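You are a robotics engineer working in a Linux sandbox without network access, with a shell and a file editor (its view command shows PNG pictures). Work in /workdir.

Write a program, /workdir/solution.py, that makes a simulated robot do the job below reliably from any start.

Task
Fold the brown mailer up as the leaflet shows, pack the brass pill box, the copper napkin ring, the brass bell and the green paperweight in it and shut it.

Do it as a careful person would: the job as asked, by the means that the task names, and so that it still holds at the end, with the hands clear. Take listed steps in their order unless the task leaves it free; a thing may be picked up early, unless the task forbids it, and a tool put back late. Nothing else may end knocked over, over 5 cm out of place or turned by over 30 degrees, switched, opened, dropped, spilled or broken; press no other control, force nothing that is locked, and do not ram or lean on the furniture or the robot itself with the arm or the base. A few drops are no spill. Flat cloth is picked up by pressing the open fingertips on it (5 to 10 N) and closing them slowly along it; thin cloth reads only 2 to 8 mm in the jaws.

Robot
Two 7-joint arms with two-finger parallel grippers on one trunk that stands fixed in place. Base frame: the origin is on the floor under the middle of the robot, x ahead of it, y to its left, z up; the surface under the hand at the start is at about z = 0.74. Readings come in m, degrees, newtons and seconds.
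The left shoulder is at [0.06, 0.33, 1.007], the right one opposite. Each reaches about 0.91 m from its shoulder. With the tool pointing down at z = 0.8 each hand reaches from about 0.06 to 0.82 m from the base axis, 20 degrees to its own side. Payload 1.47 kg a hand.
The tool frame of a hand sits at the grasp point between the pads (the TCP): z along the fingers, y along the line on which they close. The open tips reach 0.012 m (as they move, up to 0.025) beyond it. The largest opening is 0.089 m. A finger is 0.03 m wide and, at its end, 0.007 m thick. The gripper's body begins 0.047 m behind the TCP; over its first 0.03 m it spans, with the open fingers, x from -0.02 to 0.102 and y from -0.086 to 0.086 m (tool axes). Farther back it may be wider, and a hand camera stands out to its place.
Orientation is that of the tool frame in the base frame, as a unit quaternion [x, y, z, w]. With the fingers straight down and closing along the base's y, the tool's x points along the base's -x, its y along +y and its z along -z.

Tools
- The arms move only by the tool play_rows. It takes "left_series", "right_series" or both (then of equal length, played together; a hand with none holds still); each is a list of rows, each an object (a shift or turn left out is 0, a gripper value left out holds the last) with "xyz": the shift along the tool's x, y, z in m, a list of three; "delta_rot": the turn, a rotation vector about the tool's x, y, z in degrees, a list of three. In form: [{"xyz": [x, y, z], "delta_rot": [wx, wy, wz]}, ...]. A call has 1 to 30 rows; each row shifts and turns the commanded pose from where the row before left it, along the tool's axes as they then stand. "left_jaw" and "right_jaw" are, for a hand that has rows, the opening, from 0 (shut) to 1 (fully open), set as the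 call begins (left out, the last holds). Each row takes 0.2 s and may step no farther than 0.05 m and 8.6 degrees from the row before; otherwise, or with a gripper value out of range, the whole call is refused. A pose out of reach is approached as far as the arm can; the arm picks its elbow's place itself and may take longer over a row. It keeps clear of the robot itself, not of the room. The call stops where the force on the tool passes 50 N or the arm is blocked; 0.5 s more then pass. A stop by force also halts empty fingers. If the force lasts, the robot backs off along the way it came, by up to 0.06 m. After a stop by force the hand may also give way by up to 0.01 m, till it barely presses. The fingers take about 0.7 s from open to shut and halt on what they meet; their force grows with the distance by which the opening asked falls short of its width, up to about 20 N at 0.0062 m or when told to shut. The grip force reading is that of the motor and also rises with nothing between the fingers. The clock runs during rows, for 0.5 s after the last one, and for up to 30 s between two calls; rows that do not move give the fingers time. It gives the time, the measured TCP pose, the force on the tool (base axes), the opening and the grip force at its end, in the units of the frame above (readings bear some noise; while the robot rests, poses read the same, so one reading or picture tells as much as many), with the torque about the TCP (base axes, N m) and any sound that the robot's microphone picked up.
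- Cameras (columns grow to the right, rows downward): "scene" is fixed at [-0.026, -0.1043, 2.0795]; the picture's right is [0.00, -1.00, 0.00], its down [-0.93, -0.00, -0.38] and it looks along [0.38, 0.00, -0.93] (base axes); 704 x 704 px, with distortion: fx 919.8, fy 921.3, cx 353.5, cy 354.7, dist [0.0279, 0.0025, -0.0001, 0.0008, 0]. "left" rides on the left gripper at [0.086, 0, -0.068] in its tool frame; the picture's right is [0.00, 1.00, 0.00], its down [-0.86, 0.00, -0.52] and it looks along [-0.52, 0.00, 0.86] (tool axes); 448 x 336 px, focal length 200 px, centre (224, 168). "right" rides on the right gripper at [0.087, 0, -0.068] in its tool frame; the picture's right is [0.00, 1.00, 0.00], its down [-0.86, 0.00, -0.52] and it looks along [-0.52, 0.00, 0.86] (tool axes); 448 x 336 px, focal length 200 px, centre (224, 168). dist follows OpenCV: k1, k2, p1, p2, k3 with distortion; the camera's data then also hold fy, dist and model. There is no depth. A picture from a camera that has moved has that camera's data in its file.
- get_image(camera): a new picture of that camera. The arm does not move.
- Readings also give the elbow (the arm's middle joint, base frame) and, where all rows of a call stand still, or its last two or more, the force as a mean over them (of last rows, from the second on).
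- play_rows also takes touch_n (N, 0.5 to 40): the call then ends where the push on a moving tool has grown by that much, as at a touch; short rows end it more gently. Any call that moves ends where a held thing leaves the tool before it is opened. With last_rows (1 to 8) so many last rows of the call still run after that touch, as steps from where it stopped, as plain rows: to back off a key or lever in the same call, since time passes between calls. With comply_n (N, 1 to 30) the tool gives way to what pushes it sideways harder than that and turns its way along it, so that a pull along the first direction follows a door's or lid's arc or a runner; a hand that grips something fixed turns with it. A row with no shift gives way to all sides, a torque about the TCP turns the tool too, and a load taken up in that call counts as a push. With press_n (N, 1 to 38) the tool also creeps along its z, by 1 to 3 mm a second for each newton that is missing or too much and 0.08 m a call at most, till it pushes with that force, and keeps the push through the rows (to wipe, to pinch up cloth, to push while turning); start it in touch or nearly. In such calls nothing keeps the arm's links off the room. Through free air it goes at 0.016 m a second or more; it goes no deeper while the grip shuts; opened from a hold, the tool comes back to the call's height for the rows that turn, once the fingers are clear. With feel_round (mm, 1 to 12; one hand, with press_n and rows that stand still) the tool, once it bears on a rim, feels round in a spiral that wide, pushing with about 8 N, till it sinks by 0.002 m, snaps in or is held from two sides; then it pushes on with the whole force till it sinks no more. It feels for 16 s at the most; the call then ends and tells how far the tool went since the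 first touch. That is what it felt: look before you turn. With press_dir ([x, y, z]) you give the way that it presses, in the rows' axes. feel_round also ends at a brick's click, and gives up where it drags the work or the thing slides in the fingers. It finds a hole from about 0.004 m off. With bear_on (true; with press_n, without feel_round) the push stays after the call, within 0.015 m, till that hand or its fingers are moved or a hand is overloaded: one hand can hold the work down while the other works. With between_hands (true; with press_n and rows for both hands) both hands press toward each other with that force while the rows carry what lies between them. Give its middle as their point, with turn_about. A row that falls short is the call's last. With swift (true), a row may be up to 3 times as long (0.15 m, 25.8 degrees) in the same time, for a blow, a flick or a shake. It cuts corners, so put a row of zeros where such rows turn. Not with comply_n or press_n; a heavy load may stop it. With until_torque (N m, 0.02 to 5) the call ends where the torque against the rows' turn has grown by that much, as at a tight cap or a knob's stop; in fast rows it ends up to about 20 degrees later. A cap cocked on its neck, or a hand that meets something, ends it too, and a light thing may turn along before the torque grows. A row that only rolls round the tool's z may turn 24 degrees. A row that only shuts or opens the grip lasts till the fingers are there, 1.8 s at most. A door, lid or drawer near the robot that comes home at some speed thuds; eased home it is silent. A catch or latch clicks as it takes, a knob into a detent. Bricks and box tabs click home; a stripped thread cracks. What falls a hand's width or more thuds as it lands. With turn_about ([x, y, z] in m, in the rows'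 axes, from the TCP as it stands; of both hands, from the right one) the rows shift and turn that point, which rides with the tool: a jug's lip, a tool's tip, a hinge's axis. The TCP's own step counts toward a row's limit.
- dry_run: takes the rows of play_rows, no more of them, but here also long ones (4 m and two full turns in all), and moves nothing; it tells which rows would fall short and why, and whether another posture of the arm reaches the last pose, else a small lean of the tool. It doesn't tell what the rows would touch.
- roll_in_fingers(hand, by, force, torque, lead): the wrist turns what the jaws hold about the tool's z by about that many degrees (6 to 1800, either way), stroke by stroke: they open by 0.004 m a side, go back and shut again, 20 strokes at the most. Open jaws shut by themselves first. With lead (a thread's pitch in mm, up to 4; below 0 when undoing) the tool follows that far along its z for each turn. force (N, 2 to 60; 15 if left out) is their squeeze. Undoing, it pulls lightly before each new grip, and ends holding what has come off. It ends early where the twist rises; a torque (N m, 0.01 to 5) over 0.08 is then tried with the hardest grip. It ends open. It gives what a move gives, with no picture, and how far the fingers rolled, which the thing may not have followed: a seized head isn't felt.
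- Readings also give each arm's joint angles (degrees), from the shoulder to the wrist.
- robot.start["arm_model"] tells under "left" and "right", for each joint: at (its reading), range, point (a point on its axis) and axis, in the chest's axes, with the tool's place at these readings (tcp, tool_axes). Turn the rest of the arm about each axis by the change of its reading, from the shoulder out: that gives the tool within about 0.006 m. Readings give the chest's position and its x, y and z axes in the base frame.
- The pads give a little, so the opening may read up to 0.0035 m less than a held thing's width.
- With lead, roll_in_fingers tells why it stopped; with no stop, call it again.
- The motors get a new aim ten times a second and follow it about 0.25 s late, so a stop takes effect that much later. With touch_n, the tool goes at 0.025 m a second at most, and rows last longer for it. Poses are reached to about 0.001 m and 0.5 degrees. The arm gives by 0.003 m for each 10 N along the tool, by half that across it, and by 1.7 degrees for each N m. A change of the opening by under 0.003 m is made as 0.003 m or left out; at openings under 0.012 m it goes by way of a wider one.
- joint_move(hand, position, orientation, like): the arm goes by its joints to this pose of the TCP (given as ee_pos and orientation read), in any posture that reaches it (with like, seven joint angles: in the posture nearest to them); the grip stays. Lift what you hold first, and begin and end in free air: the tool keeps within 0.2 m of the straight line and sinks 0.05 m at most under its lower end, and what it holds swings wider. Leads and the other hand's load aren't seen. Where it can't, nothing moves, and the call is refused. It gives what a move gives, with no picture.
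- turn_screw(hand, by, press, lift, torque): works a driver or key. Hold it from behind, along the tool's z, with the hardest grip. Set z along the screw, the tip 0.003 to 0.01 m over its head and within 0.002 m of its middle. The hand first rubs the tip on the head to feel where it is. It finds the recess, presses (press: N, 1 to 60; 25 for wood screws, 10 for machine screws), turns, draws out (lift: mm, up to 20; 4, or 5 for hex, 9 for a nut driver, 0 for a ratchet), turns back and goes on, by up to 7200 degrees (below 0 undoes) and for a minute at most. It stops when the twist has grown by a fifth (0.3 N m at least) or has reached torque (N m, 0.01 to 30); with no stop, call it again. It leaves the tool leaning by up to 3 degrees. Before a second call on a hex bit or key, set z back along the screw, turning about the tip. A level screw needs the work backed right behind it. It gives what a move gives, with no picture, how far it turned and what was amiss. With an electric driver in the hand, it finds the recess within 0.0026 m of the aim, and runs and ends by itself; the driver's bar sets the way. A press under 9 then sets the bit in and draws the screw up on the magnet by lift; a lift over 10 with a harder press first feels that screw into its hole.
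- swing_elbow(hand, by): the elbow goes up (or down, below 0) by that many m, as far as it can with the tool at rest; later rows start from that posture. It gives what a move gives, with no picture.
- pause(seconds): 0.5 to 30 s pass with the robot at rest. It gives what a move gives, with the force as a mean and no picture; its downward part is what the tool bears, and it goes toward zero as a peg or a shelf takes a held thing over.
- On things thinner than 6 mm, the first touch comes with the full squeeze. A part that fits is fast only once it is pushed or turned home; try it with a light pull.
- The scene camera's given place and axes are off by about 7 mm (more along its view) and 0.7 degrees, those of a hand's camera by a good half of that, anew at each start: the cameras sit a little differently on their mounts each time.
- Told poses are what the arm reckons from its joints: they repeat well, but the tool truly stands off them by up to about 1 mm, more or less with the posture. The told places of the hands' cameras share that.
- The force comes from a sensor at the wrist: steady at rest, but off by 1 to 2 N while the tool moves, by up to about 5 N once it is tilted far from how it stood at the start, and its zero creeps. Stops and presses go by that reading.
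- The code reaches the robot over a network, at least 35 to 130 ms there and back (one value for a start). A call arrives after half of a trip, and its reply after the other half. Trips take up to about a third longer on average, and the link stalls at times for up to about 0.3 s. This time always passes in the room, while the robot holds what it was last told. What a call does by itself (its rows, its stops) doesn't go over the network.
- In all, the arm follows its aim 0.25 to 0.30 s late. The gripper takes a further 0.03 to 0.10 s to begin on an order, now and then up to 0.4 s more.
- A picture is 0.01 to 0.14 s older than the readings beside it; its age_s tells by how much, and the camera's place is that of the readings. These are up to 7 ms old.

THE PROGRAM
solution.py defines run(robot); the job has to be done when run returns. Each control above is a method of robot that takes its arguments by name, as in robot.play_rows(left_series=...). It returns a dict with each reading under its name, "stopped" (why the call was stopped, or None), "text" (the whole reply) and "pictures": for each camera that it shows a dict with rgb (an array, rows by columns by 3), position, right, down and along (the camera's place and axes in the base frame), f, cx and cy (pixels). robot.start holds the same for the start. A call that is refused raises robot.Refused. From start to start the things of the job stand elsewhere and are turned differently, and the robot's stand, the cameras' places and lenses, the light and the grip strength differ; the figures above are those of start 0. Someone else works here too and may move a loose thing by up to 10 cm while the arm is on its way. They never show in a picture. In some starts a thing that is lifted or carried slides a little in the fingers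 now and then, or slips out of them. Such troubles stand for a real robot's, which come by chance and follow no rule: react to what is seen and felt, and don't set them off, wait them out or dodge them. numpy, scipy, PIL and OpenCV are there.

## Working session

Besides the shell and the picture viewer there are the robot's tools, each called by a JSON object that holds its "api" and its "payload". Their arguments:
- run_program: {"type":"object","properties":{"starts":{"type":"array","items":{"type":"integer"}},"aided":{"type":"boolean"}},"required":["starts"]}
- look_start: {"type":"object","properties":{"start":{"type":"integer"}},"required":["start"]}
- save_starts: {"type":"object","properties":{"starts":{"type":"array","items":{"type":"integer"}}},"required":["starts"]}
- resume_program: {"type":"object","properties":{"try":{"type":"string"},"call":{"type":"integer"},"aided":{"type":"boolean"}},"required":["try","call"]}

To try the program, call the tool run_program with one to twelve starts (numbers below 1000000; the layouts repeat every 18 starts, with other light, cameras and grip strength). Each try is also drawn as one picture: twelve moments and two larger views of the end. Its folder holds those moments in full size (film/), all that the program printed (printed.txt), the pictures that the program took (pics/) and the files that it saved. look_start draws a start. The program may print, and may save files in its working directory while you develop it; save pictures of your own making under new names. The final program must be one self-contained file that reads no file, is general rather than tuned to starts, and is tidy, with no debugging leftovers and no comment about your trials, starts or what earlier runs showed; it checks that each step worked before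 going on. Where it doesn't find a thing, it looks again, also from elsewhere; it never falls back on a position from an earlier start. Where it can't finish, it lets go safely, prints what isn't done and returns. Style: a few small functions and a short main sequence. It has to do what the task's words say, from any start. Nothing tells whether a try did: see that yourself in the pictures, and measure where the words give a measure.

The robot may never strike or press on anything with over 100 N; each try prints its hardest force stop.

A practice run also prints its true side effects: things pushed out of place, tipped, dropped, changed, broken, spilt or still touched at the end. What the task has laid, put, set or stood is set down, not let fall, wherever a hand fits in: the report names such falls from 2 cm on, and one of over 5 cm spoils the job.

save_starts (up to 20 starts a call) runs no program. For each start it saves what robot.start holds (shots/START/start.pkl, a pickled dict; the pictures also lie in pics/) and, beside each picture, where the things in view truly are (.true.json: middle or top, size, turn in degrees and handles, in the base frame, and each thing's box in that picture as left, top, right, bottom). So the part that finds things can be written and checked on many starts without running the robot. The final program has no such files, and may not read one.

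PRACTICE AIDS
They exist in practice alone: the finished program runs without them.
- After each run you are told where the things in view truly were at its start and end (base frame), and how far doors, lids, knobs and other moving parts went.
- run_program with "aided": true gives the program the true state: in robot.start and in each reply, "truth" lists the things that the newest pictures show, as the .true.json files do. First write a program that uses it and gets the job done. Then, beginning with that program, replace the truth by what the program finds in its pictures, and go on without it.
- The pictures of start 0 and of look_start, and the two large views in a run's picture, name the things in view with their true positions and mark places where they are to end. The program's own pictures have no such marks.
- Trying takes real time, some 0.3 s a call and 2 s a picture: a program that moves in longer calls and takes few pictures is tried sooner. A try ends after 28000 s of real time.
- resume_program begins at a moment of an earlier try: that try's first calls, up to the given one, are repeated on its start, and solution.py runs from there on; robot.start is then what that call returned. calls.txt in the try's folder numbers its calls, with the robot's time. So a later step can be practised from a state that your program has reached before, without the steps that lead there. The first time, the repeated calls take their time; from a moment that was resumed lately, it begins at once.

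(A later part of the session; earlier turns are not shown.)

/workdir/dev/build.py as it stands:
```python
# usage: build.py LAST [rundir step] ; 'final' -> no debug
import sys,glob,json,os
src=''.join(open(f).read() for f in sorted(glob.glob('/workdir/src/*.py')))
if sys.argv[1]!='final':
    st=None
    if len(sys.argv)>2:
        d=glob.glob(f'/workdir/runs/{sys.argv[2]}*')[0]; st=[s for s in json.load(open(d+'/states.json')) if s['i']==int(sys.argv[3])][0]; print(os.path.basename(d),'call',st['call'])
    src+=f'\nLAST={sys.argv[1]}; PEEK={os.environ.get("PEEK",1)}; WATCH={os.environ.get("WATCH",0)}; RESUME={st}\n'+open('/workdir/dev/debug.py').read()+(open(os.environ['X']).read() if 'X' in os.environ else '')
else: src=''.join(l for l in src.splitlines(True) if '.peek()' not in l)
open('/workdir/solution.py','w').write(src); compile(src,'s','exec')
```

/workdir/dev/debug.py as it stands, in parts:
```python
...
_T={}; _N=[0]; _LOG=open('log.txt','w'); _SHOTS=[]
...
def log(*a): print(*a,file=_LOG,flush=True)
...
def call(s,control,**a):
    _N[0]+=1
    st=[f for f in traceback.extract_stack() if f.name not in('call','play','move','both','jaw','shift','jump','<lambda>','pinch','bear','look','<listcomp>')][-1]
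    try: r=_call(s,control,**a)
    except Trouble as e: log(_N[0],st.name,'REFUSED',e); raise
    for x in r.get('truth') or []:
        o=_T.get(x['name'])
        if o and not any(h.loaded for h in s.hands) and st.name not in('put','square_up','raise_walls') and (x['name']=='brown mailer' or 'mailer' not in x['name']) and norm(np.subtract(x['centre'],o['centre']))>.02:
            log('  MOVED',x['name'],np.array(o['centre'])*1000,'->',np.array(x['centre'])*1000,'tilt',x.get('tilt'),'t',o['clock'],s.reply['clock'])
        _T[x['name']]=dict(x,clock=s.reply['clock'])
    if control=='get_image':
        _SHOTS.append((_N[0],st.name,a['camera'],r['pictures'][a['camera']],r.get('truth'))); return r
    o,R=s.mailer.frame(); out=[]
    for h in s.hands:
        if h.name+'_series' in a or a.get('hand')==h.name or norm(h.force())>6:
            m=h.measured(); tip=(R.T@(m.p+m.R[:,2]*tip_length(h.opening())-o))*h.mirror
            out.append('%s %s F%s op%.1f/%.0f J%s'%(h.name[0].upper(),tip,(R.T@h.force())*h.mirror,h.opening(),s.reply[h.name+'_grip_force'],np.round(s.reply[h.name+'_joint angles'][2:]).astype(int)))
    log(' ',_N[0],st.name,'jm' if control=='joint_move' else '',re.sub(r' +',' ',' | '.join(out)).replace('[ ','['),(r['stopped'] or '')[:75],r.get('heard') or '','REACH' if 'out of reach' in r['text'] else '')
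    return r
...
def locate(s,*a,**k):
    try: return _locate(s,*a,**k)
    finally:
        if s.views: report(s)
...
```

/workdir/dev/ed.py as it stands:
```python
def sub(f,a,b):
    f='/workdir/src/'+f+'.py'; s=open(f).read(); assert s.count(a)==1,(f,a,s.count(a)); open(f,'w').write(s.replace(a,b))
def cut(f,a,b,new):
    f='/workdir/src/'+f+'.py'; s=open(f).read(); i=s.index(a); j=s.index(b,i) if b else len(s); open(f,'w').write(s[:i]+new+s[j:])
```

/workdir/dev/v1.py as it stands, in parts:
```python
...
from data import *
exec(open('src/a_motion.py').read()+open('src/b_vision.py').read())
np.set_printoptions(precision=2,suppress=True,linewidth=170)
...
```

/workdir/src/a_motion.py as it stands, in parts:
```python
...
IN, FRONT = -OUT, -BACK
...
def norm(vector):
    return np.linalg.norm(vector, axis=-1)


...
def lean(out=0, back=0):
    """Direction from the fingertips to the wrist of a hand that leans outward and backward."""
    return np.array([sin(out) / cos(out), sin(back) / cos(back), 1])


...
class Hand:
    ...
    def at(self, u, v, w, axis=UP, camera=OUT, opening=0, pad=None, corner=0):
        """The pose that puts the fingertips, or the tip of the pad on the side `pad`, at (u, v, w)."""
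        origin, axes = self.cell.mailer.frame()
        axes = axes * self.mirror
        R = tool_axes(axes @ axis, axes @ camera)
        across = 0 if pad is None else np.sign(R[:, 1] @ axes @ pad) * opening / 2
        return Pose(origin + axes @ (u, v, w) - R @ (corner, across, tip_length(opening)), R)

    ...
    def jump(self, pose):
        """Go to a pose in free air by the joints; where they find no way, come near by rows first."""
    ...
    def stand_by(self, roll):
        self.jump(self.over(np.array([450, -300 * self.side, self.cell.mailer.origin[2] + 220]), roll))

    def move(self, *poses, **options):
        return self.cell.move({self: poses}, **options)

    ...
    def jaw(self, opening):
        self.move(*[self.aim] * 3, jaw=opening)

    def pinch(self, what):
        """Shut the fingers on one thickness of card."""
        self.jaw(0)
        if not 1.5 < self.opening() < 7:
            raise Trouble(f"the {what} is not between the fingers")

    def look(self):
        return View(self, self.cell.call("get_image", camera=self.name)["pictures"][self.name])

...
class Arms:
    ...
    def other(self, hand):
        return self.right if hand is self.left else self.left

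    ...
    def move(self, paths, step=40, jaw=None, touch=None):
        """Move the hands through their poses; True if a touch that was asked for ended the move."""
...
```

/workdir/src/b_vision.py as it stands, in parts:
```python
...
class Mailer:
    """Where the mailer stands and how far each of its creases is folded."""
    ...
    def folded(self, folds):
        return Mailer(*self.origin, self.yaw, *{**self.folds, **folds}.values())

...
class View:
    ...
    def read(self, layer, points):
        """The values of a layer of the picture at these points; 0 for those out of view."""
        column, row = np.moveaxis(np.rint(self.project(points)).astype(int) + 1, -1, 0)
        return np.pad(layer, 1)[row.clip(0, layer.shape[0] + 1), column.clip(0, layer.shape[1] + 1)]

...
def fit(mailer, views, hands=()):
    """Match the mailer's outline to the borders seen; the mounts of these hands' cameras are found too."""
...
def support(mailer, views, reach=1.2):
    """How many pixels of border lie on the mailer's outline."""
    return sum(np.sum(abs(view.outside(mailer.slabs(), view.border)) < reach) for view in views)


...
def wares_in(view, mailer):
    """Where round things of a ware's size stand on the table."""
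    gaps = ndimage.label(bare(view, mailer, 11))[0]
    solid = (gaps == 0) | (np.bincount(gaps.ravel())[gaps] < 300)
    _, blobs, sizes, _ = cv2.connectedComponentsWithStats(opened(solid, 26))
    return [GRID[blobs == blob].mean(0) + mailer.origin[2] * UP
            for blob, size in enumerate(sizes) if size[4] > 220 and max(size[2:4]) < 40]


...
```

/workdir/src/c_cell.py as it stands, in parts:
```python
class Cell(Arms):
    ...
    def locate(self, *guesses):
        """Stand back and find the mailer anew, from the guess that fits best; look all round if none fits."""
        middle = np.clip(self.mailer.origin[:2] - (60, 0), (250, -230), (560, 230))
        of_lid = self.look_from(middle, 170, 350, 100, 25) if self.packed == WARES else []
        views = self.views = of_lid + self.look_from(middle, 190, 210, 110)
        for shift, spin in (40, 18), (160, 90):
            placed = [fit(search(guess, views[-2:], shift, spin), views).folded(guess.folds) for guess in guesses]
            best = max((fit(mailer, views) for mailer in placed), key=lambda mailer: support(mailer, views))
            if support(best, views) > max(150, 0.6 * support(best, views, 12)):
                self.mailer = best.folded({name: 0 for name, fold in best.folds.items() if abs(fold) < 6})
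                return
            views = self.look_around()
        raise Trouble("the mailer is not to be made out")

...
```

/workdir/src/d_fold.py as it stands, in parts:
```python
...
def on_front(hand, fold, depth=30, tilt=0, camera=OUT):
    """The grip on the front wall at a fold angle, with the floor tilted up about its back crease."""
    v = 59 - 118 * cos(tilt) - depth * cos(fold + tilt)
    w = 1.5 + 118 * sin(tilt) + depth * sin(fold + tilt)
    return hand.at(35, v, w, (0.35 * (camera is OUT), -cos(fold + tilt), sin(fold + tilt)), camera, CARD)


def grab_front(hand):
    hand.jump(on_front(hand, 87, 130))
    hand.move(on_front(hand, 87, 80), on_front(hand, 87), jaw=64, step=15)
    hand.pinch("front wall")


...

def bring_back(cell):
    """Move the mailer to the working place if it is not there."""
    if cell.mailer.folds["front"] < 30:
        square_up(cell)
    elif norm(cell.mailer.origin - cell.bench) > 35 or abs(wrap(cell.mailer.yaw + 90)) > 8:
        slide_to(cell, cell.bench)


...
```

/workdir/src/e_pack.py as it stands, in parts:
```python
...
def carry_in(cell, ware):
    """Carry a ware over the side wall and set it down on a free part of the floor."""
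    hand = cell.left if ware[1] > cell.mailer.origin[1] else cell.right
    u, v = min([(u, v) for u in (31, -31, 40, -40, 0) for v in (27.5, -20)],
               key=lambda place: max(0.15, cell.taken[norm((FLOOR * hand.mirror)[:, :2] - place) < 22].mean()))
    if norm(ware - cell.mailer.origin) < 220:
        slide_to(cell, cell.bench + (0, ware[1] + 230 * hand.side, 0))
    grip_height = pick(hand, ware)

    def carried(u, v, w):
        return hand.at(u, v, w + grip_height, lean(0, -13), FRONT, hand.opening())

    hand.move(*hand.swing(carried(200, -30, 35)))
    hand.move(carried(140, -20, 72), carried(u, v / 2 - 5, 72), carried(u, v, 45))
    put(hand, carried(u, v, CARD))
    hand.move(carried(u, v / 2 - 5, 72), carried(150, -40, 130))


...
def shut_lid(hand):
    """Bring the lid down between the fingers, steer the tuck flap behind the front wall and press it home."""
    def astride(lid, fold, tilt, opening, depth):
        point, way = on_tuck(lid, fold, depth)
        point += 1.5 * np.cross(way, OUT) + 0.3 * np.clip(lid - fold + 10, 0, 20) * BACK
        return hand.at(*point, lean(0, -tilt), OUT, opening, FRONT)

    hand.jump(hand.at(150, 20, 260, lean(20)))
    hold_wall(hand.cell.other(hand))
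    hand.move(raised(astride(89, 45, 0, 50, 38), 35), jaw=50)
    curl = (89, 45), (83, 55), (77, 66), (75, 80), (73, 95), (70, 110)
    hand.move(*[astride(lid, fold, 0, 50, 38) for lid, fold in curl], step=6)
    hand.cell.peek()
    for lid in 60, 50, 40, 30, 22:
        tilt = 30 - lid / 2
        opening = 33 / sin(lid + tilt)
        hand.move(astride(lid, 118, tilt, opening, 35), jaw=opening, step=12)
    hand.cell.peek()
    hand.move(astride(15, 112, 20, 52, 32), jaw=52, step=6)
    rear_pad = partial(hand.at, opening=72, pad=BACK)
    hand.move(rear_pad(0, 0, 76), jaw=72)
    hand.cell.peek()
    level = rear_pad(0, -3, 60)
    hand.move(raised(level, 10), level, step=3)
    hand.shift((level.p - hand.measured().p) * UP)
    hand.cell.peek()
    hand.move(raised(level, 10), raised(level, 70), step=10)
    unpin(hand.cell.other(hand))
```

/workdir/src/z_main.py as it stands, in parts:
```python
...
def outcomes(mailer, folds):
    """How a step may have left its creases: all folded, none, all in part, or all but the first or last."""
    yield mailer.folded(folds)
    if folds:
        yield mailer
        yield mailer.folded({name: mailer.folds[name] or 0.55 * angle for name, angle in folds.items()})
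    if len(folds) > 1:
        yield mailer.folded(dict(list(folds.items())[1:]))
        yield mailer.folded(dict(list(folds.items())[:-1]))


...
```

View /workdir/runs/096_start47/film.png

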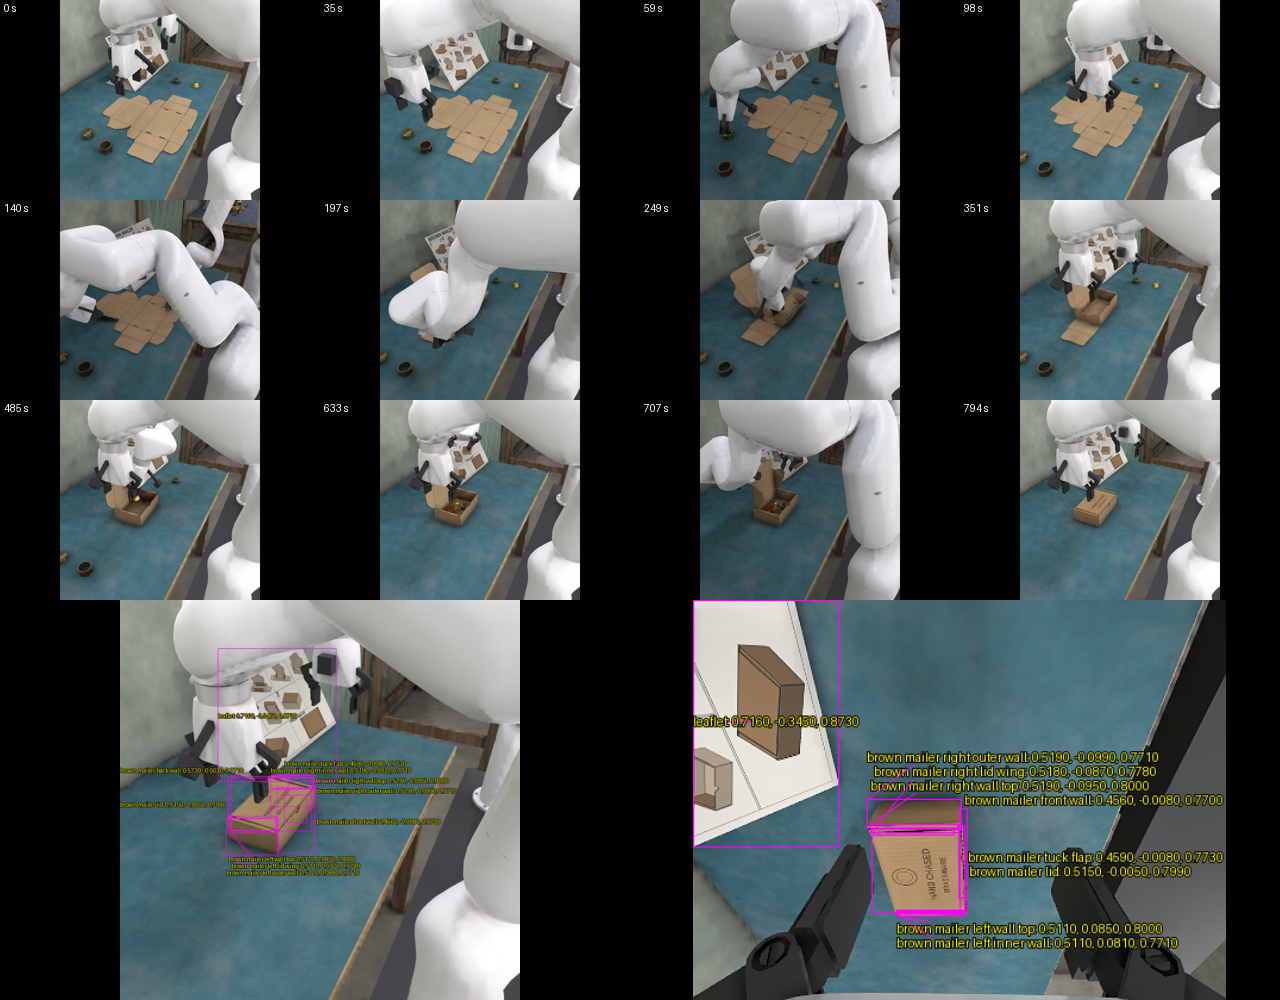

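```bash
cd /workdir && PYTHONPATH=dev python3 - <<'E'
from ed import *
sub('e_pack','rear_pad(0, -3, 60)','rear_pad(0, -3, 59.5)')
sub('c_cell','''            best = max((fit(mailer, views) for mailer in placed), key=lambda mailer: support(mailer, views))
''','''            scores = {mailer: support(mailer, views) for mailer in (fit(guess, views) for guess in placed)}
            best = next(mailer for mailer in scores if scores[mailer] >= 0.99 * max(scores.values()))
''')
sub('c_cell','if support(best, views) > max','if scores[best] > max')
sub('c_cell','from the guess that fits best; look','from the first guess that fits best; look')
sub('z_main','''        yield mailer.folded({name: mailer.folds[name] or 0.55 * angle for name, angle in folds.items()})
''','''        yield mailer.folded({name: mailer.folds[name] or 0.55 * angle for name, angle in folds.items()})
    if folds.get("lid") == 90:
        yield mailer.folded({**folds, "lid": 72})
''')
sub('z_main','all folded, none, all in part, or all but the first or last.','folded, as they were, in part, ajar, or all but the first or last.')
sub('b_vision','if size[4] > 220 and max(size[2:4]) < 40]','if size[4] > 220 and max(size[2:4]) < 40 and min(size[:2]) > 0]')
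cut('d_fold','def grab_front','def bring_back','''def grab_front(hand, depth=30):
    hand.jump(on_front(hand, 87, 130))
    hand.move(on_front(hand, 87, 80), on_front(hand, 87, depth), jaw=64, step=15)
    hand.pinch("front wall")


def drop_front(hand, depth=30):
    hand.move(on_front(hand, 87, depth), step=10)
    hand.jaw(64)
    hand.move(on_front(hand, 87, 130))


def slide_to(cell, place):
    """Draw the mailer to a place by the top of its front wall, above the wares."""
    hand = cell.left if cell.mailer.origin[1] + place[1] > 0 else cell.right
    cell.other(hand).stand_by(90)
    grab_front(hand, 43)
    cell.mailer = Mailer(*place, -90).folded(cell.mailer.folds)
    drop_front(hand, 43)
    cell.locate(cell.mailer)


''')
sub('e_pack','''    hand.move(carried(u, v / 2 - 5, 72), carried(150, -40, 130))
''','''    hand.move(carried(u, v / 2 - 5, 72), hand.at(0, 15, 130, lean(0, -8), FRONT, 50), jaw=50)
    hand.look()
    hand.move(carried(150, -40, 130))
''')
sub('e_pack','+ 0.04','+ 0.015')
E
python3 - <<'E'
f='/workdir/dev/debug.py'; s=open(f).read()
s=s.replace("        _T[x['name']]=dict(x,clock=s.reply['clock'])\n","        if o and x['name']=='leaflet' and norm(np.subtract(x['centre'],o['centre']))>.0015: log('  MOVED leaflet',o['centre'],x['centre'],'t',o['clock'],s.reply['clock'])\n        _T[x['name']]=dict(x,clock=s.reply['clock'])\n")
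open(f,'w').write(s)
E
PEEK=0 python3 dev/build.py 19
```

```text
(no output)
```

{"api": "run_program", "payload": {"starts": [38,42,47,48,49], "aided": true}}

```text
start 38: the program ran to its end; ended at 813 s after 533 calls; force stops 0; side effects: none; picture: runs/097_start38/film.png
truly, at the start (base frame, m): brown mailer middle [0.549, 0.028, 0.741], turned -124.0 degrees; brass pill box middle [0.446, 0.253, 0.751], turned -11.0 degrees; brown mailer inside top [0.552, 0.025, 0.743], turned -124.0 degrees; copper napkin ring middle [0.533, 0.357, 0.753], turned -166.0 degrees; brass bell middle [0.539, -0.308, 0.756], turned -121.0 degrees; green paperweight middle [0.603, -0.199, 0.749], turned 170.0 degrees; brown mailer right inner wall middle [0.446, -0.128, 0.741], turned to 0.0 degrees (shut 90.0, open 0.0); brown mailer right wall top middle [0.463, -0.101, 0.741], turned to 0.0 degrees (shut 90.0, open 0.0); brown mailer left front ear middle [0.541, 0.172, 0.741], turned to -0.0 degrees (shut 90.0, open 0.0); brown mailer right outer wall middle [0.481, -0.075, 0.741], turned to -0.0 degrees (shut 90.0, open 0.0); brown mailer front wall middle [0.476, 0.076, 0.741], turned to 0.0 degrees (shut 90.0, open 0.0); brown mailer right front ear middle [0.413, -0.021, 0.741], turned to -0.0 degrees (shut 90.0, open 0.0); brown mailer right back ear middle [0.557, -0.117, 0.741], turned to 0.0 degrees (shut 90.0, open 0.0); brown mailer left outer wall middle [0.617, 0.13, 0.741], turned to -0.0 degrees (shut 90.0, open 0.0); brown mailer left wall top middle [0.635, 0.157, 0.741], turned to 0.0 degrees (shut 90.0, open 0.0); brown mailer right lid wing middle [0.638, -0.156, 0.741], turned to 0.0 degrees (shut 90.0, open 0.0)
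truly, at the end (base frame, m): brown mailer left wall top middle [0.505, 0.085, 0.8], turned to 89.4 degrees (shut 90.0, open 0.0); brown mailer right wall top middle [0.509, -0.095, 0.8], turned to 87.4 degrees (shut 90.0, open 0.0); brown mailer left outer wall middle [0.505, 0.088, 0.771], turned to 89.5 degrees (shut 90.0, open 0.0); brown mailer left lid wing middle [0.505, 0.077, 0.776], turned to 89.4 degrees (shut 90.0, open 0.0); brown mailer right outer wall middle [0.509, -0.099, 0.771], turned to 89.5 degrees (shut 90.0, open 0.0); brown mailer right lid wing middle [0.509, -0.088, 0.776], turned to 88.9 degrees (shut 90.0, open 0.0); brown mailer left inner wall middle [0.505, 0.081, 0.771], turned to 89.9 degrees (shut 90.0, open 0.0); brown mailer right inner wall middle [0.509, -0.092, 0.771], turned to 91.9 degrees (shut 90.0, open 0.0); brown mailer lid middle [0.507, -0.005, 0.797], turned to 90.9 degrees (shut 90.0, open 0.0); brown mailer front wall middle [0.448, -0.007, 0.77], turned to 89.1 degrees (shut 90.0, open 0.0); brown mailer tuck flap middle [0.451, -0.007, 0.77], turned to 88.7 degrees (shut 90.0, open 0.0); brown mailer back wall middle [0.565, -0.004, 0.771], turned to 91.3 degrees (shut 90.0, open 0.0); leaflet middle [0.848, -0.329, 0.873], turned -109.0 degrees
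truly, parts that move: brown mailer right inner wall turns from 90 (shut) to 0 (open) degrees: 0 at the start, 0 to 110.7 on the way, 91.9 at the end; brown mailer right wall top turns from 90 (shut) to 0 (open) degrees: 0 at the start, -0.2 to 87.5 on the way, 87.4 at the end; brown mailer left front ear turns from 90 (shut) to 0 (open) degrees: -0 at the start, -0 to 172 on the way, 89.5 at the end; brown mailer right outer wall turns from 90 (shut) to 0 (open) degrees: -0 at the start, -2.4 to 90 on the way, 89.5 at the end; brown mailer front wall turns from 90 (shut) to 0 (open) degrees: 0 at the start, -1 to 90.5 on the way, 89.1 at the end; brown mailer right front ear turns from 90 (shut) to 0 (open) degrees: -0 at the start, -0 to 172 on the way, 89.5 at the end; brown mailer right back ear turns from 90 (shut) to 0 (open) degrees: 0 at the start, 0 to 166.9 on the way, 89.5 at the end; brown mailer left outer wall turns from 90 (shut) to 0 (open) degrees: -0 at the start, -0 to 90.4 on the way, 89.5 at the end
ok up to 19 t 812.5

start 42: the program ran to its end; ended at 893 s after 600 calls; force stops 2, the hardest at 60 N; side effects: none; picture: runs/097_start42/film.png
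truly, at the start (base frame, m): brown mailer middle [0.47, -0.044, 0.741], turned -79.0 degrees; brass pill box middle [0.466, 0.224, 0.751], turned -125.0 degrees; brown mailer inside top [0.474, -0.043, 0.743], turned -79.0 degrees; copper napkin ring middle [0.555, 0.22, 0.753], turned -91.0 degrees; brass bell middle [0.437, -0.351, 0.756], turned 24.0 degrees; green paperweight middle [0.639, -0.302, 0.749], turned 136.0 degrees; brown mailer left wall top middle [0.44, 0.108, 0.741], turned to 0.0 degrees (shut 90.0, open 0.0); brown mailer left inner wall middle [0.433, 0.139, 0.741], turned to 0.0 degrees (shut 90.0, open 0.0); brown mailer left outer wall middle [0.446, 0.076, 0.741], turned to -0.0 degrees (shut 90.0, open 0.0); brown mailer left back ear middle [0.532, 0.087, 0.741], turned to 0.0 degrees (shut 90.0, open 0.0); brown mailer right front ear middle [0.408, -0.175, 0.741], turned to -0.0 degrees (shut 90.0, open 0.0); brown mailer right outer wall middle [0.494, -0.164, 0.741], turned to -0.0 degrees (shut 90.0, open 0.0); brown mailer right wall top middle [0.501, -0.196, 0.741], turned to 0.0 degrees (shut 90.0, open 0.0); brown mailer left front ear middle [0.362, 0.053, 0.741], turned to -0.0 degrees (shut 90.0, open 0.0); brown mailer right inner wall middle [0.507, -0.227, 0.741], turned to 0.0 degrees (shut 90.0, open 0.0); brown mailer left lid wing middle [0.622, 0.092, 0.741], turned to 0.0 degrees (shut 90.0, open 0.0)
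truly, at the end (base frame, m): brown mailer right wall top middle [0.501, -0.058, 0.8], turned to 89.3 degrees (shut 90.0, open 0.0); brown mailer left wall top middle [0.518, 0.121, 0.799], turned to 94.6 degrees (shut 90.0, open 0.0); brown mailer right outer wall middle [0.5, -0.061, 0.771], turned to 89.5 degrees (shut 90.0, open 0.0); brown mailer right lid wing middle [0.501, -0.05, 0.776], turned to 90.1 degrees (shut 90.0, open 0.0); brown mailer right inner wall middle [0.501, -0.054, 0.771], turned to 90.0 degrees (shut 90.0, open 0.0); brown mailer left lid wing middle [0.517, 0.113, 0.776], turned to 90.3 degrees (shut 90.0, open 0.0); brown mailer left outer wall middle [0.518, 0.125, 0.771], turned to 89.6 degrees (shut 90.0, open 0.0); brown mailer left inner wall middle [0.518, 0.118, 0.77], turned to 84.6 degrees (shut 90.0, open 0.0); brown mailer lid middle [0.51, 0.032, 0.798], turned to 90.4 degrees (shut 90.0, open 0.0); brown mailer tuck flap middle [0.453, 0.037, 0.771], turned to 89.2 degrees (shut 90.0, open 0.0); brown mailer front wall middle [0.45, 0.037, 0.77], turned to 89.2 degrees (shut 90.0, open 0.0); brown mailer back wall middle [0.567, 0.026, 0.771], turned to 91.2 degrees (shut 90.0, open 0.0); leaflet middle [0.866, -0.22, 0.873], turned -93.0 degrees
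truly, parts that move: brown mailer left wall top turns from 90 (shut) to 0 (open) degrees: 0 at the start, 0 to 99.4 on the way, 94.6 at the end; brown mailer left inner wall turns from 90 (shut) to 0 (open) degrees: 0 at the start, 0 to 103.8 on the way, 84.6 at the end; brown mailer left outer wall turns from 90 (shut) to 0 (open) degrees: -0 at the start, -0 to 90.4 on the way, 89.6 at the end; brown mailer left back ear turns from 90 (shut) to 0 (open) degrees: 0 at the start, 0 to 164.7 on the way, 89.5 at the end; brown mailer right front ear turns from 90 (shut) to 0 (open) degrees: -0 at the start, -0 to 172 on the way, 89.5 at the end; brown mailer right outer wall turns from 90 (shut) to 0 (open) degrees: -0 at the start, -3.5 to 90.4 on the way, 89.5 at the end; brown mailer right wall top turns from 90 (shut) to 0 (open) degrees: 0 at the start, -0.1 to 99.5 on the way, 89.3 at the end; brown mailer left front ear turns from 90 (shut) to 0 (open) degrees: -0 at the start, -0 to 172 on the way, 89.5 at the end
fold_ears: stopped in row 14 (right hand): the force on the tool passed its limit at 50 N (the readings are from after the stop); the commanded pose is now the measured one
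ok up to 19 t 892.9

start 47: the program ran to its end; ended at 810 s after 516 calls; force stops 0; side effects: none; picture: runs/097_start47/film.png
truly, at the start (base frame, m): brown mailer middle [0.367, 0.01, 0.741], turned -90.0 degrees; brass pill box middle [0.605, 0.221, 0.751], turned 147.0 degrees; brown mailer inside top [0.371, 0.01, 0.743], turned -90.0 degrees; copper napkin ring middle [0.496, 0.245, 0.753], turned -14.0 degrees; brass bell middle [0.344, -0.344, 0.756], turned 35.0 degrees; green paperweight middle [0.459, -0.334, 0.749], turned -57.0 degrees; brown mailer left back ear middle [0.453, 0.127, 0.741], turned to 0.0 degrees (shut 90.0, open 0.0); brown mailer left outer wall middle [0.366, 0.132, 0.741], turned to -0.0 degrees (shut 90.0, open 0.0); brown mailer left wall top middle [0.366, 0.165, 0.741], turned to 0.0 degrees (shut 90.0, open 0.0); leaflet middle [0.703, -0.346, 0.873], turned -91.0 degrees; brown mailer left inner wall middle [0.366, 0.197, 0.741], turned to 0.0 degrees (shut 90.0, open 0.0); brown mailer left lid wing middle [0.542, 0.114, 0.741], turned to 0.0 degrees (shut 90.0, open 0.0); brown mailer back wall middle [0.455, 0.011, 0.741], turned to -0.0 degrees (shut 90.0, open 0.0); brown mailer right inner wall middle [0.368, -0.177, 0.741], turned to 0.0 degrees (shut 90.0, open 0.0); brown mailer left front ear middle [0.28, 0.125, 0.741], turned to -0.0 degrees (shut 90.0, open 0.0); brown mailer right back ear middle [0.455, -0.106, 0.741], turned to 0.0 degrees (shut 90.0, open 0.0)
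truly, at the end (base frame, m): brown mailer left wall top middle [0.51, 0.083, 0.8], turned to 87.9 degrees (shut 90.0, open 0.0); brown mailer right wall top middle [0.519, -0.097, 0.8], turned to 90.0 degrees (shut 90.0, open 0.0); brown mailer left outer wall middle [0.51, 0.086, 0.771], turned to 89.5 degrees (shut 90.0, open 0.0); brown mailer left lid wing middle [0.51, 0.074, 0.776], turned to 91.7 degrees (shut 90.0, open 0.0); brown mailer left inner wall middle [0.51, 0.079, 0.771], turned to 91.4 degrees (shut 90.0, open 0.0); brown mailer right outer wall middle [0.519, -0.101, 0.771], turned to 89.5 degrees (shut 90.0, open 0.0); brown mailer right lid wing middle [0.519, -0.09, 0.776], turned to 88.9 degrees (shut 90.0, open 0.0); brown mailer right inner wall middle [0.519, -0.094, 0.771], turned to 89.3 degrees (shut 90.0, open 0.0); brown mailer lid middle [0.515, -0.007, 0.797], turned to 90.9 degrees (shut 90.0, open 0.0); brown mailer front wall middle [0.455, -0.01, 0.77], turned to 89.2 degrees (shut 90.0, open 0.0); brown mailer tuck flap middle [0.458, -0.01, 0.77], turned to 88.7 degrees (shut 90.0, open 0.0); brown mailer back wall middle [0.573, -0.004, 0.771], turned to 91.2 degrees (shut 90.0, open 0.0); leaflet middle [0.715, -0.344, 0.873], turned -93.0 degrees
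truly, parts that move: brown mailer left back ear turns from 90 (shut) to 0 (open) degrees: 0 at the start, 0 to 167.9 on the way, 89.5 at the end; brown mailer left outer wall turns from 90 (shut) to 0 (open) degrees: -0 at the start, -0 to 90.4 on the way, 89.5 at the end; brown mailer left wall top turns from 90 (shut) to 0 (open) degrees: 0 at the start, 0 to 99.6 on the way, 87.9 at the end; brown mailer left inner wall turns from 90 (shut) to 0 (open) degrees: 0 at the start, 0 to 108.5 on the way, 91.4 at the end; brown mailer left lid wing turns from 90 (shut) to 0 (open) degrees: 0 at the start, -4 to 172 on the way, 91.7 at the end; brown mailer back wall turns from 90 (shut) to 0 (open) degrees: -0 at the start, -0 to 91.3 on the way, 91.2 at the end; brown mailer right inner wall turns from 90 (shut) to 0 (open) degrees: 0 at the start, 0 to 110.2 on the way, 89.3 at the end; brown mailer left front ear turns from 90 (shut) to 0 (open) degrees: -0 at the start, -0 to 172 on the way, 89.5 at the end
ok up to 19 t 809.9

start 48: the program ran to its end; ended at 454 s after 325 calls; force stops 0; side effects: none; picture: runs/097_start48/film.png
truly, at the start (base frame, m): brown mailer middle [0.393, 0.042, 0.741], turned -88.0 degrees; brass pill box middle [0.379, 0.42, 0.751], turned -175.0 degrees; brown mailer inside top [0.397, 0.042, 0.743], turned -88.0 degrees; copper napkin ring middle [0.649, 0.324, 0.753], turned 129.0 degrees; brass bell middle [0.555, -0.237, 0.756], turned 83.0 degrees; green paperweight middle [0.606, -0.178, 0.749], turned -178.0 degrees; brown mailer left inner wall middle [0.385, 0.229, 0.741], turned to 0.0 degrees (shut 90.0, open 0.0); brown mailer left wall top middle [0.386, 0.197, 0.741], turned to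 0.0 degrees (shut 90.0, open 0.0); brown mailer left outer wall middle [0.388, 0.165, 0.741], turned to -0.0 degrees (shut 90.0, open 0.0); brown mailer left back ear middle [0.475, 0.162, 0.741], turned to 0.0 degrees (shut 90.0, open 0.0); brown mailer left front ear middle [0.301, 0.155, 0.741], turned to -0.0 degrees (shut 90.0, open 0.0); brown mailer right outer wall middle [0.398, -0.08, 0.741], turned to -0.0 degrees (shut 90.0, open 0.0); brown mailer right wall top middle [0.399, -0.113, 0.741], turned to 0.0 degrees (shut 90.0, open 0.0); brown mailer right inner wall middle [0.4, -0.144, 0.741], turned to 0.0 degrees (shut 90.0, open 0.0); brown mailer right front ear middle [0.311, -0.077, 0.741], turned to -0.0 degrees (shut 90.0, open 0.0); brown mailer left lid wing middle [0.564, 0.153, 0.741], turned to 0.0 degrees (shut 90.0, open 0.0)
truly, at the end (base frame, m): brown mailer middle [0.442, -0.018, 0.742], turned -94.0 degrees; brass pill box middle [0.379, 0.42, 0.751], turned -175.0 degrees; brown mailer inside top [0.446, -0.018, 0.743], turned -94.0 degrees; copper napkin ring middle [0.649, 0.324, 0.753], turned 129.0 degrees; brass bell middle [0.557, -0.353, 0.756], turned 69.0 degrees; green paperweight middle [0.658, -0.352, 0.749], turned 168.0 degrees; brown mailer right inner wall middle [0.43, -0.205, 0.742], turned to 0.0 degrees (shut 90.0, open 0.0); brown mailer right wall top middle [0.432, -0.173, 0.742], turned to 0.1 degrees (shut 90.0, open 0.0); brown mailer left inner wall middle [0.454, 0.168, 0.742], turned to -0.0 degrees (shut 90.0, open 0.0); brown mailer right outer wall middle [0.434, -0.141, 0.742], turned to 0.4 degrees (shut 90.0, open 0.0); brown mailer right front ear middle [0.348, -0.129, 0.742], turned to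 0.4 degrees (shut 90.0, open 0.0); brown mailer left wall top middle [0.452, 0.136, 0.742], turned to 0.1 degrees (shut 90.0, open 0.0); brown mailer left front ear middle [0.363, 0.103, 0.742], turned to 0.0 degrees (shut 90.0, open 0.0); brown mailer left outer wall middle [0.45, 0.104, 0.742], turned to 0.0 degrees (shut 90.0, open 0.0); brown mailer right back ear middle [0.521, -0.14, 0.742], turned to 0.3 degrees (shut 90.0, open 0.0); brown mailer left back ear middle [0.536, 0.092, 0.742], turned to 0.0 degrees (shut 90.0, open 0.0)
truly, parts that move: brown mailer left inner wall turns from 90 (shut) to 0 (open) degrees: 0 at the start, 0 to 0 on the way, -0 at the end; brown mailer left wall top turns from 90 (shut) to 0 (open) degrees: 0 at the start, 0 to 0.1 on the way, 0.1 at the end; brown mailer left outer wall turns from 90 (shut) to 0 (open) degrees: -0 at the start, -0 to 0.1 on the way, 0 at the end; brown mailer left back ear turns from 90 (shut) to 0 (open) degrees: 0 at the start, 0 to 0 on the way, 0 at the end; brown mailer left front ear turns from 90 (shut) to 0 (open) degrees: -0 at the start, -0 to -0 on the way, 0 at the end; brown mailer right outer wall turns from 90 (shut) to 0 (open) degrees: -0 at the start, -0 to 0.4 on the way, 0.4 at the end; brown mailer right wall top turns from 90 (shut) to 0 (open) degrees: 0 at the start, 0 to 0.1 on the way, 0.1 at the end; brown mailer right inner wall turns from 90 (shut) to 0 (open) degrees: 0 at the start, 0 to 0 on the way, 0 at the end
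raise_walls: the wing is not between the fingers
raise_walls: the wing is not between the fingers
raise_walls: the wing is not between the fingers
raise_walls: the wing is not between the fingers
raise_walls: the wing is not between the fingers
raise_walls: the wing is not between the fingers
TROUBLE in 4 raise the front and back walls : the wing is not between the fingers

start 49: the program ran to its end; ended at 837 s after 542 calls; force stops 0; side effects: none; picture: runs/097_start49/film.png
truly, at the start (base frame, m): brown mailer middle [0.403, -0.017, 0.741], turned -119.0 degrees; brass pill box middle [0.521, 0.235, 0.751], turned -162.0 degrees; brown mailer inside top [0.406, -0.019, 0.743], turned -119.0 degrees; copper napkin ring middle [0.413, 0.355, 0.753], turned 110.0 degrees; brass bell middle [0.654, -0.274, 0.756], turned 95.0 degrees; green paperweight middle [0.463, -0.282, 0.749], turned 143.0 degrees; brown mailer left inner wall middle [0.494, 0.146, 0.741], turned to 0.0 degrees (shut 90.0, open 0.0); brown mailer left wall top middle [0.478, 0.118, 0.741], turned to 0.0 degrees (shut 90.0, open 0.0); brown mailer right lid wing middle [0.505, -0.193, 0.741], turned to 0.0 degrees (shut 90.0, open 0.0); brown mailer left front ear middle [0.384, 0.127, 0.741], turned to -0.0 degrees (shut 90.0, open 0.0); brown mailer left outer wall middle [0.463, 0.09, 0.741], turned to -0.0 degrees (shut 90.0, open 0.0); brown mailer right back ear middle [0.421, -0.16, 0.741], turned to 0.0 degrees (shut 90.0, open 0.0); brown mailer lid middle [0.555, -0.102, 0.741], turned to -0.0 degrees (shut 90.0, open 0.0); brown mailer left back ear middle [0.535, 0.042, 0.741], turned to 0.0 degrees (shut 90.0, open 0.0); brown mailer right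 wall top middle [0.327, -0.152, 0.741], turned to 0.0 degrees (shut 90.0, open 0.0); brown mailer tuck flap middle [0.627, -0.143, 0.741], turned to -0.0 degrees (shut 90.0, open 0.0)
truly, at the end (base frame, m): brown mailer left wall top middle [0.507, 0.086, 0.8], turned to 87.8 degrees (shut 90.0, open 0.0); brown mailer right wall top middle [0.52, -0.094, 0.8], turned to 90.1 degrees (shut 90.0, open 0.0); brown mailer left outer wall middle [0.507, 0.09, 0.771], turned to 89.5 degrees (shut 90.0, open 0.0); brown mailer left lid wing middle [0.508, 0.078, 0.776], turned to 88.9 degrees (shut 90.0, open 0.0); brown mailer left inner wall middle [0.508, 0.082, 0.771], turned to 91.5 degrees (shut 90.0, open 0.0); brown mailer right lid wing middle [0.519, -0.086, 0.776], turned to 88.9 degrees (shut 90.0, open 0.0); brown mailer right outer wall middle [0.52, -0.097, 0.771], turned to 89.5 degrees (shut 90.0, open 0.0); brown mailer right inner wall middle [0.52, -0.09, 0.771], turned to 89.2 degrees (shut 90.0, open 0.0); brown mailer lid middle [0.514, -0.004, 0.798], turned to 90.7 degrees (shut 90.0, open 0.0); brown mailer front wall middle [0.454, -0.008, 0.77], turned to 89.1 degrees (shut 90.0, open 0.0); brown mailer tuck flap middle [0.457, -0.008, 0.77], turned to 88.9 degrees (shut 90.0, open 0.0); brown mailer back wall middle [0.572, 0.0, 0.771], turned to 91.3 degrees (shut 90.0, open 0.0); leaflet middle [0.851, -0.246, 0.873], turned -89.0 degrees
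truly, parts that move: brown mailer left inner wall turns from 90 (shut) to 0 (open) degrees: 0 at the start, 0 to 108.7 on the way, 91.5 at the end; brown mailer left wall top turns from 90 (shut) to 0 (open) degrees: 0 at the start, 0 to 99.6 on the way, 87.8 at the end; brown mailer right lid wing turns from 90 (shut) to 0 (open) degrees: 0 at the start, -6.3 to 172 on the way, 88.9 at the end; brown mailer left front ear turns from 90 (shut) to 0 (open) degrees: -0 at the start, -0.2 to 172 on the way, 89.5 at the end; brown mailer left outer wall turns from 90 (shut) to 0 (open) degrees: -0 at the start, -0 to 90.4 on the way, 89.5 at the end; brown mailer right back ear turns from 90 (shut) to 0 (open) degrees: 0 at the start, 0 to 168.1 on the way, 89.5 at the end; brown mailer lid turns from 90 (shut) to 0 (open) degrees: -0 at the start, -1.7 to 90.7 on the way, 90.7 at the end; brown mailer left back ear turns from 90 (shut) to 0 (open) degrees: 0 at the start, 0 to 168 on the way, 89.5 at the end
ok up to 19 t 836.7
```

```bash
cd /workdir && dev/T 097
```

```text
##### 097_start38
drags 2
  SEE [507.3  -4.5 740. ] -88.6 err [-0.5  0.3] 0.4 tilt 0 q1647/1647 fw=89/89 bw=92/91 l=90/91 tf=90/89 llw=92/89 low=89/90 lwt=90/89 liw=90/90 rlw=92/89 row=89/90 rwt=90/87 riw=90/92
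##### 097_start42
6:  MOVED brown mailer [502. -13. 741.] -> [493.   7. 741.] tilt 0 t 281.3 284.7
6:  194 fold_ears  R [110.5 34.3 42.7] F[-0.4 0.3 -0.5] op0.0/0  stopped in row 14 (right hand): the force on the tool passed its limit at 5  
6:  TROUBLE stopped in row 14 (right hand): the force on the tool passed its limit at 50 N (the readings are from after the stop); the commanded pose is now the measured 
8:  290 lock_side  R [119.4 -36.1 98.7] F[-0.3 0.2 -0.3] op24.4/0    REACH
8:  TROUBLE a pose is out of reach
8:  297 let_go  R [119.1 -44.7 132.8] F[-0.3 0.5 -0.1] op38.4/0    REACH
11:  354 press_tabs  L [96.6 17.9 9.4] F[0.3 -5.2 16.4] op24.0/0  stopped in row 1 (left hand): the force on the tool passed its limit at 60   
11:  TROUBLE stopped in row 1 (left hand): the force on the tool passed its limit at 60 N (the readings are from after the stop); the commanded pose is now the measured o
14:  MOVED copper napkin ring [568. 383. 753.] -> [570. 443. 753.] tilt 0 t 639.3 641.6
drags 1
  SEE [509.7  31.8 740. ] -95.6 err [0.1 0.7] -0.6 tilt 0 q1551/1554 fw=90/89 bw=92/91 l=90/90 tf=90/89 llw=92/90 low=90/90 lwt=90/95 liw=90/85 rlw=92/90 row=90/90 rwt=91/89 riw=90/90
##### 097_start47
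7:  MOVED leaflet [0.703, -0.346, 0.873] [0.71, -0.344, 0.873] t 13.7 266.1
17:  MOVED leaflet [0.71, -0.344, 0.873] [0.715, -0.344, 0.873] t 520.1 700.0
drags 1
  SEE [514.9  -7.3 740. ] -87.1 err [0.4 0.8] -0.1 tilt 0 q1611/1611 fw=90/89 bw=92/91 l=90/91 tf=90/89 llw=92/92 low=89/90 lwt=89/88 liw=90/91 rlw=92/89 row=90/90 rwt=90/90 riw=90/89
##### 097_start48
4:  TROUBLE the wing is not between the fingers
4:  TROUBLE the wing is not between the fingers
4:  TROUBLE the wing is not between the fingers
4:  TROUBLE the wing is not between the fingers
4:  TROUBLE the wing is not between the fingers
4:  TROUBLE the wing is not between the fingers
4:TROUBLE the wing is not between the fingers
drags 4
  SEE [441.7 -17.6 740. ] -93.5 err [-0.4 -0.3] 0.5 tilt 0 q1584/1665 llw=22/
##### 097_start49
drags 2
  SEE [514.1  -3.4 740. ] -85.8 err [-0.6  0.1] 0.2 tilt 0 q1688/1698 fw=89/89 bw=92/91 l=90/91 tf=90/89 llw=92/89 low=89/90 lwt=89/88 liw=90/92 rlw=92/89 row=89/90 rwt=89/90 riw=90/89
```

```bash
cd /workdir && dev/L 097_start48 3 | sed 's/J\[[^]]*\]//g' | head -42 | cut -c1-180; grep -h -m3 " raise_walls" runs/097_start{38,49}/log.txt | cut -c1-100
```

```text
== 3 bend a wing up call 81 t 103.5
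  82 pry_wing jm L [103. 187.9 108. ] F[-0.1 -0.3 0.4] op88.3/0    
  83 pin  R [41. 186.6 21.7] F[0.6 0.2 0.5] op0.0/18    
  84 pin  R [40.1 187.2 7.5] F[0.6 0.1 1.7] op0.0/18  stopped in row 1 (right hand): the force on the tool changed by as much as   
  85 pin  R [40. 187.2 7.2] F[1.7 -2.5 9.4] op0.0/18    
  86 pin  R [40. 187.3 7. ] F[1.8 -5.4 17.6] op0.0/18    
  87 pin  R [40. 187.4 7. ] F[2. -5. 20.9] op0.0/18    
  88 pin  R [40.1 187.2 6.8] F[1.4 -3.4 23.7] op0.0/17    
  89 pin  R [40. 187.2 6.8] F[0.3 -1.8 24.2] op0.0/18    
  90 pry_wing  L [96. 188.2 2.7] F[1.3 0.2 1.9] op70.8/1  | R [40. 187.2 6.8] F[0.1 -1.7 24.4] op0.0/18    
  91 pry_wing  L [93.6 188. 2.4] F[5.1 -1.4 3.1] op72.0/3  | R [40. 187.2 6.8] F[0.2 -1.4 24.3] op0.0/18    
  92 pry_wing  L [64.8 187.4 45.3] F[0. -0.1 0. ] op70.3/0  | R [40. 187.2 6.8] F[0.1 -1.6 24.2] op0.0/18    
  93 pry_wing  L [114.3 187.2 72.9] F[0. -0.5 0.1] op70.3/0  | R [40. 187.2 6.8] F[0.3 -1.4 24.4] op0.0/18    
  94 unpin  R [40.4 186.3 96.3] F[0.4 -0.1 0.4] op0.0/18    
  SEE [436.    6.9 740. ] -85.3 err [-1.  -0.9] -0.3 tilt 0 q1519/1623 llw=21/
== 4 raise the front and back walls call 99 t 131.8
  100 raise_walls jm L [176.9 190.6 106.9] F[1.3 0.3 0.4] op88.3/0    
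  101 raise_walls  L [107.9 188.9 30.5] F[1.1 0.7 0.1] op53.6/0    
  102 raise_walls  L [103. 188.2 24.4] F[1.4 0. 0.2] op0.0/20    
  103 raise_walls  L [103. 188.2 24.5] F[1.3 0. 0.3] op0.0/19    
  TROUBLE the wing is not between the fingers
  104 let_go  L [104.1 189. 26.7] F[1.1 -0.1 0.3] op0.0/20    
  105 let_go  L [103.5 188.4 25.8] F[0.9 -0.2 0.1] op13.9/0    
  106 let_go  L [150.1 202.1 76.7] F[1.3 -0.2 0.1] op13.9/0    
  107 let_go  L [149.6 201.4 182. ] F[1.1 0.1 0. ] op13.9/0    
  108 let_go  R [184.1 -75.7 224.2] F[-0.3 0.4 -0.1] op88.8/0    
  109 let_go  R [184.1 -75.7 224.1] F[-0.3 0.2 0. ] op88.8/0    
  110 let_go  R [184.6 -75.9 294.4] F[-0.1 0.7 0. ] op88.8/0    
  111 let_go  R [184.6 -75.8 294.1] F[-0.2 0.6 -0.3] op88.8/0    
  SEE [433.2  -6.5 740. ] -88.1 err [-0.5 -0.8] -0.1 tilt 0 q1527/1631 llw=21/
  137 raise_walls jm L [177.3 190.5 106.9] F[1.3 0.1 0.1] op88.8/0    
  138 raise_walls  L [108. 188.6 29.6] F[1.4 0.1 0.3] op53.6/0    
  139 raise_walls  L [103. 188.4 24.4] F[1.3 -0.4 0.5] op0.0/19    
  140 raise_walls  L [103. 188.4 24.5] F[1.2 -0.3 0.4] op0.0/19    
  TROUBLE the wing is not between the fingers
  141 let_go  L [104.3 189. 26.7] F[1.1 -0.2 0.3] op0.0/20    
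  142 let_go  L [103.8 188. 25.3] F[1.1 -0.1 0.7] op13.9/0    
  143 let_go  L [150. 201.9 77.2] F[1. -0.1 0. ] op13.9/0    
  144 let_go  L [150.5 202.3 181.4] F[1. 0.1 0.3] op13.9/0    
  145 let_go  R [223.4 9.1 274.4] F[-0.1 0.5 -0.1] op88.8/0    
  146 let_go  R [223.4 9.1 274.4] F[-0.4 0.5 -0.1] op88.8/0    
  147 let_go  R [223.5 9.1 343.8] F[-0.3 0.4 -0.4] op88.8/0    
  105 raise_walls jm L [176.9 190.5 108.1] F[0. 1.7 -0.2] op88.8/0 J[-10 79 48 81 155]   
  106 raise_walls  L [107.6 188.4 30.6] F[-0.2 1.7 -0.2] op54.0/0 J[-7 79 51 72 154]   
  107 raise_walls  L [101.7 188.2 27.5] F[-0.8 0.9 3.2] op4.0/20 J[-7 79 51 72 154]   
  123 raise_walls jm L [176.9 190.4 107.3] F[0.1 0.5 -0.5] op88.9/0 J[-10 74 47 83 155]   
  124 raise_walls  L [107.5 188.6 29.5] F[-0.4 0.4 -0.2] op53.4/0 J[-7 75 50 74 154]   
  125 raise_walls  L [100.9 188.6 27.3] F[-0.5 -0.4 3.9] op3.9/25 J[-7 75 50 74 154]   
```

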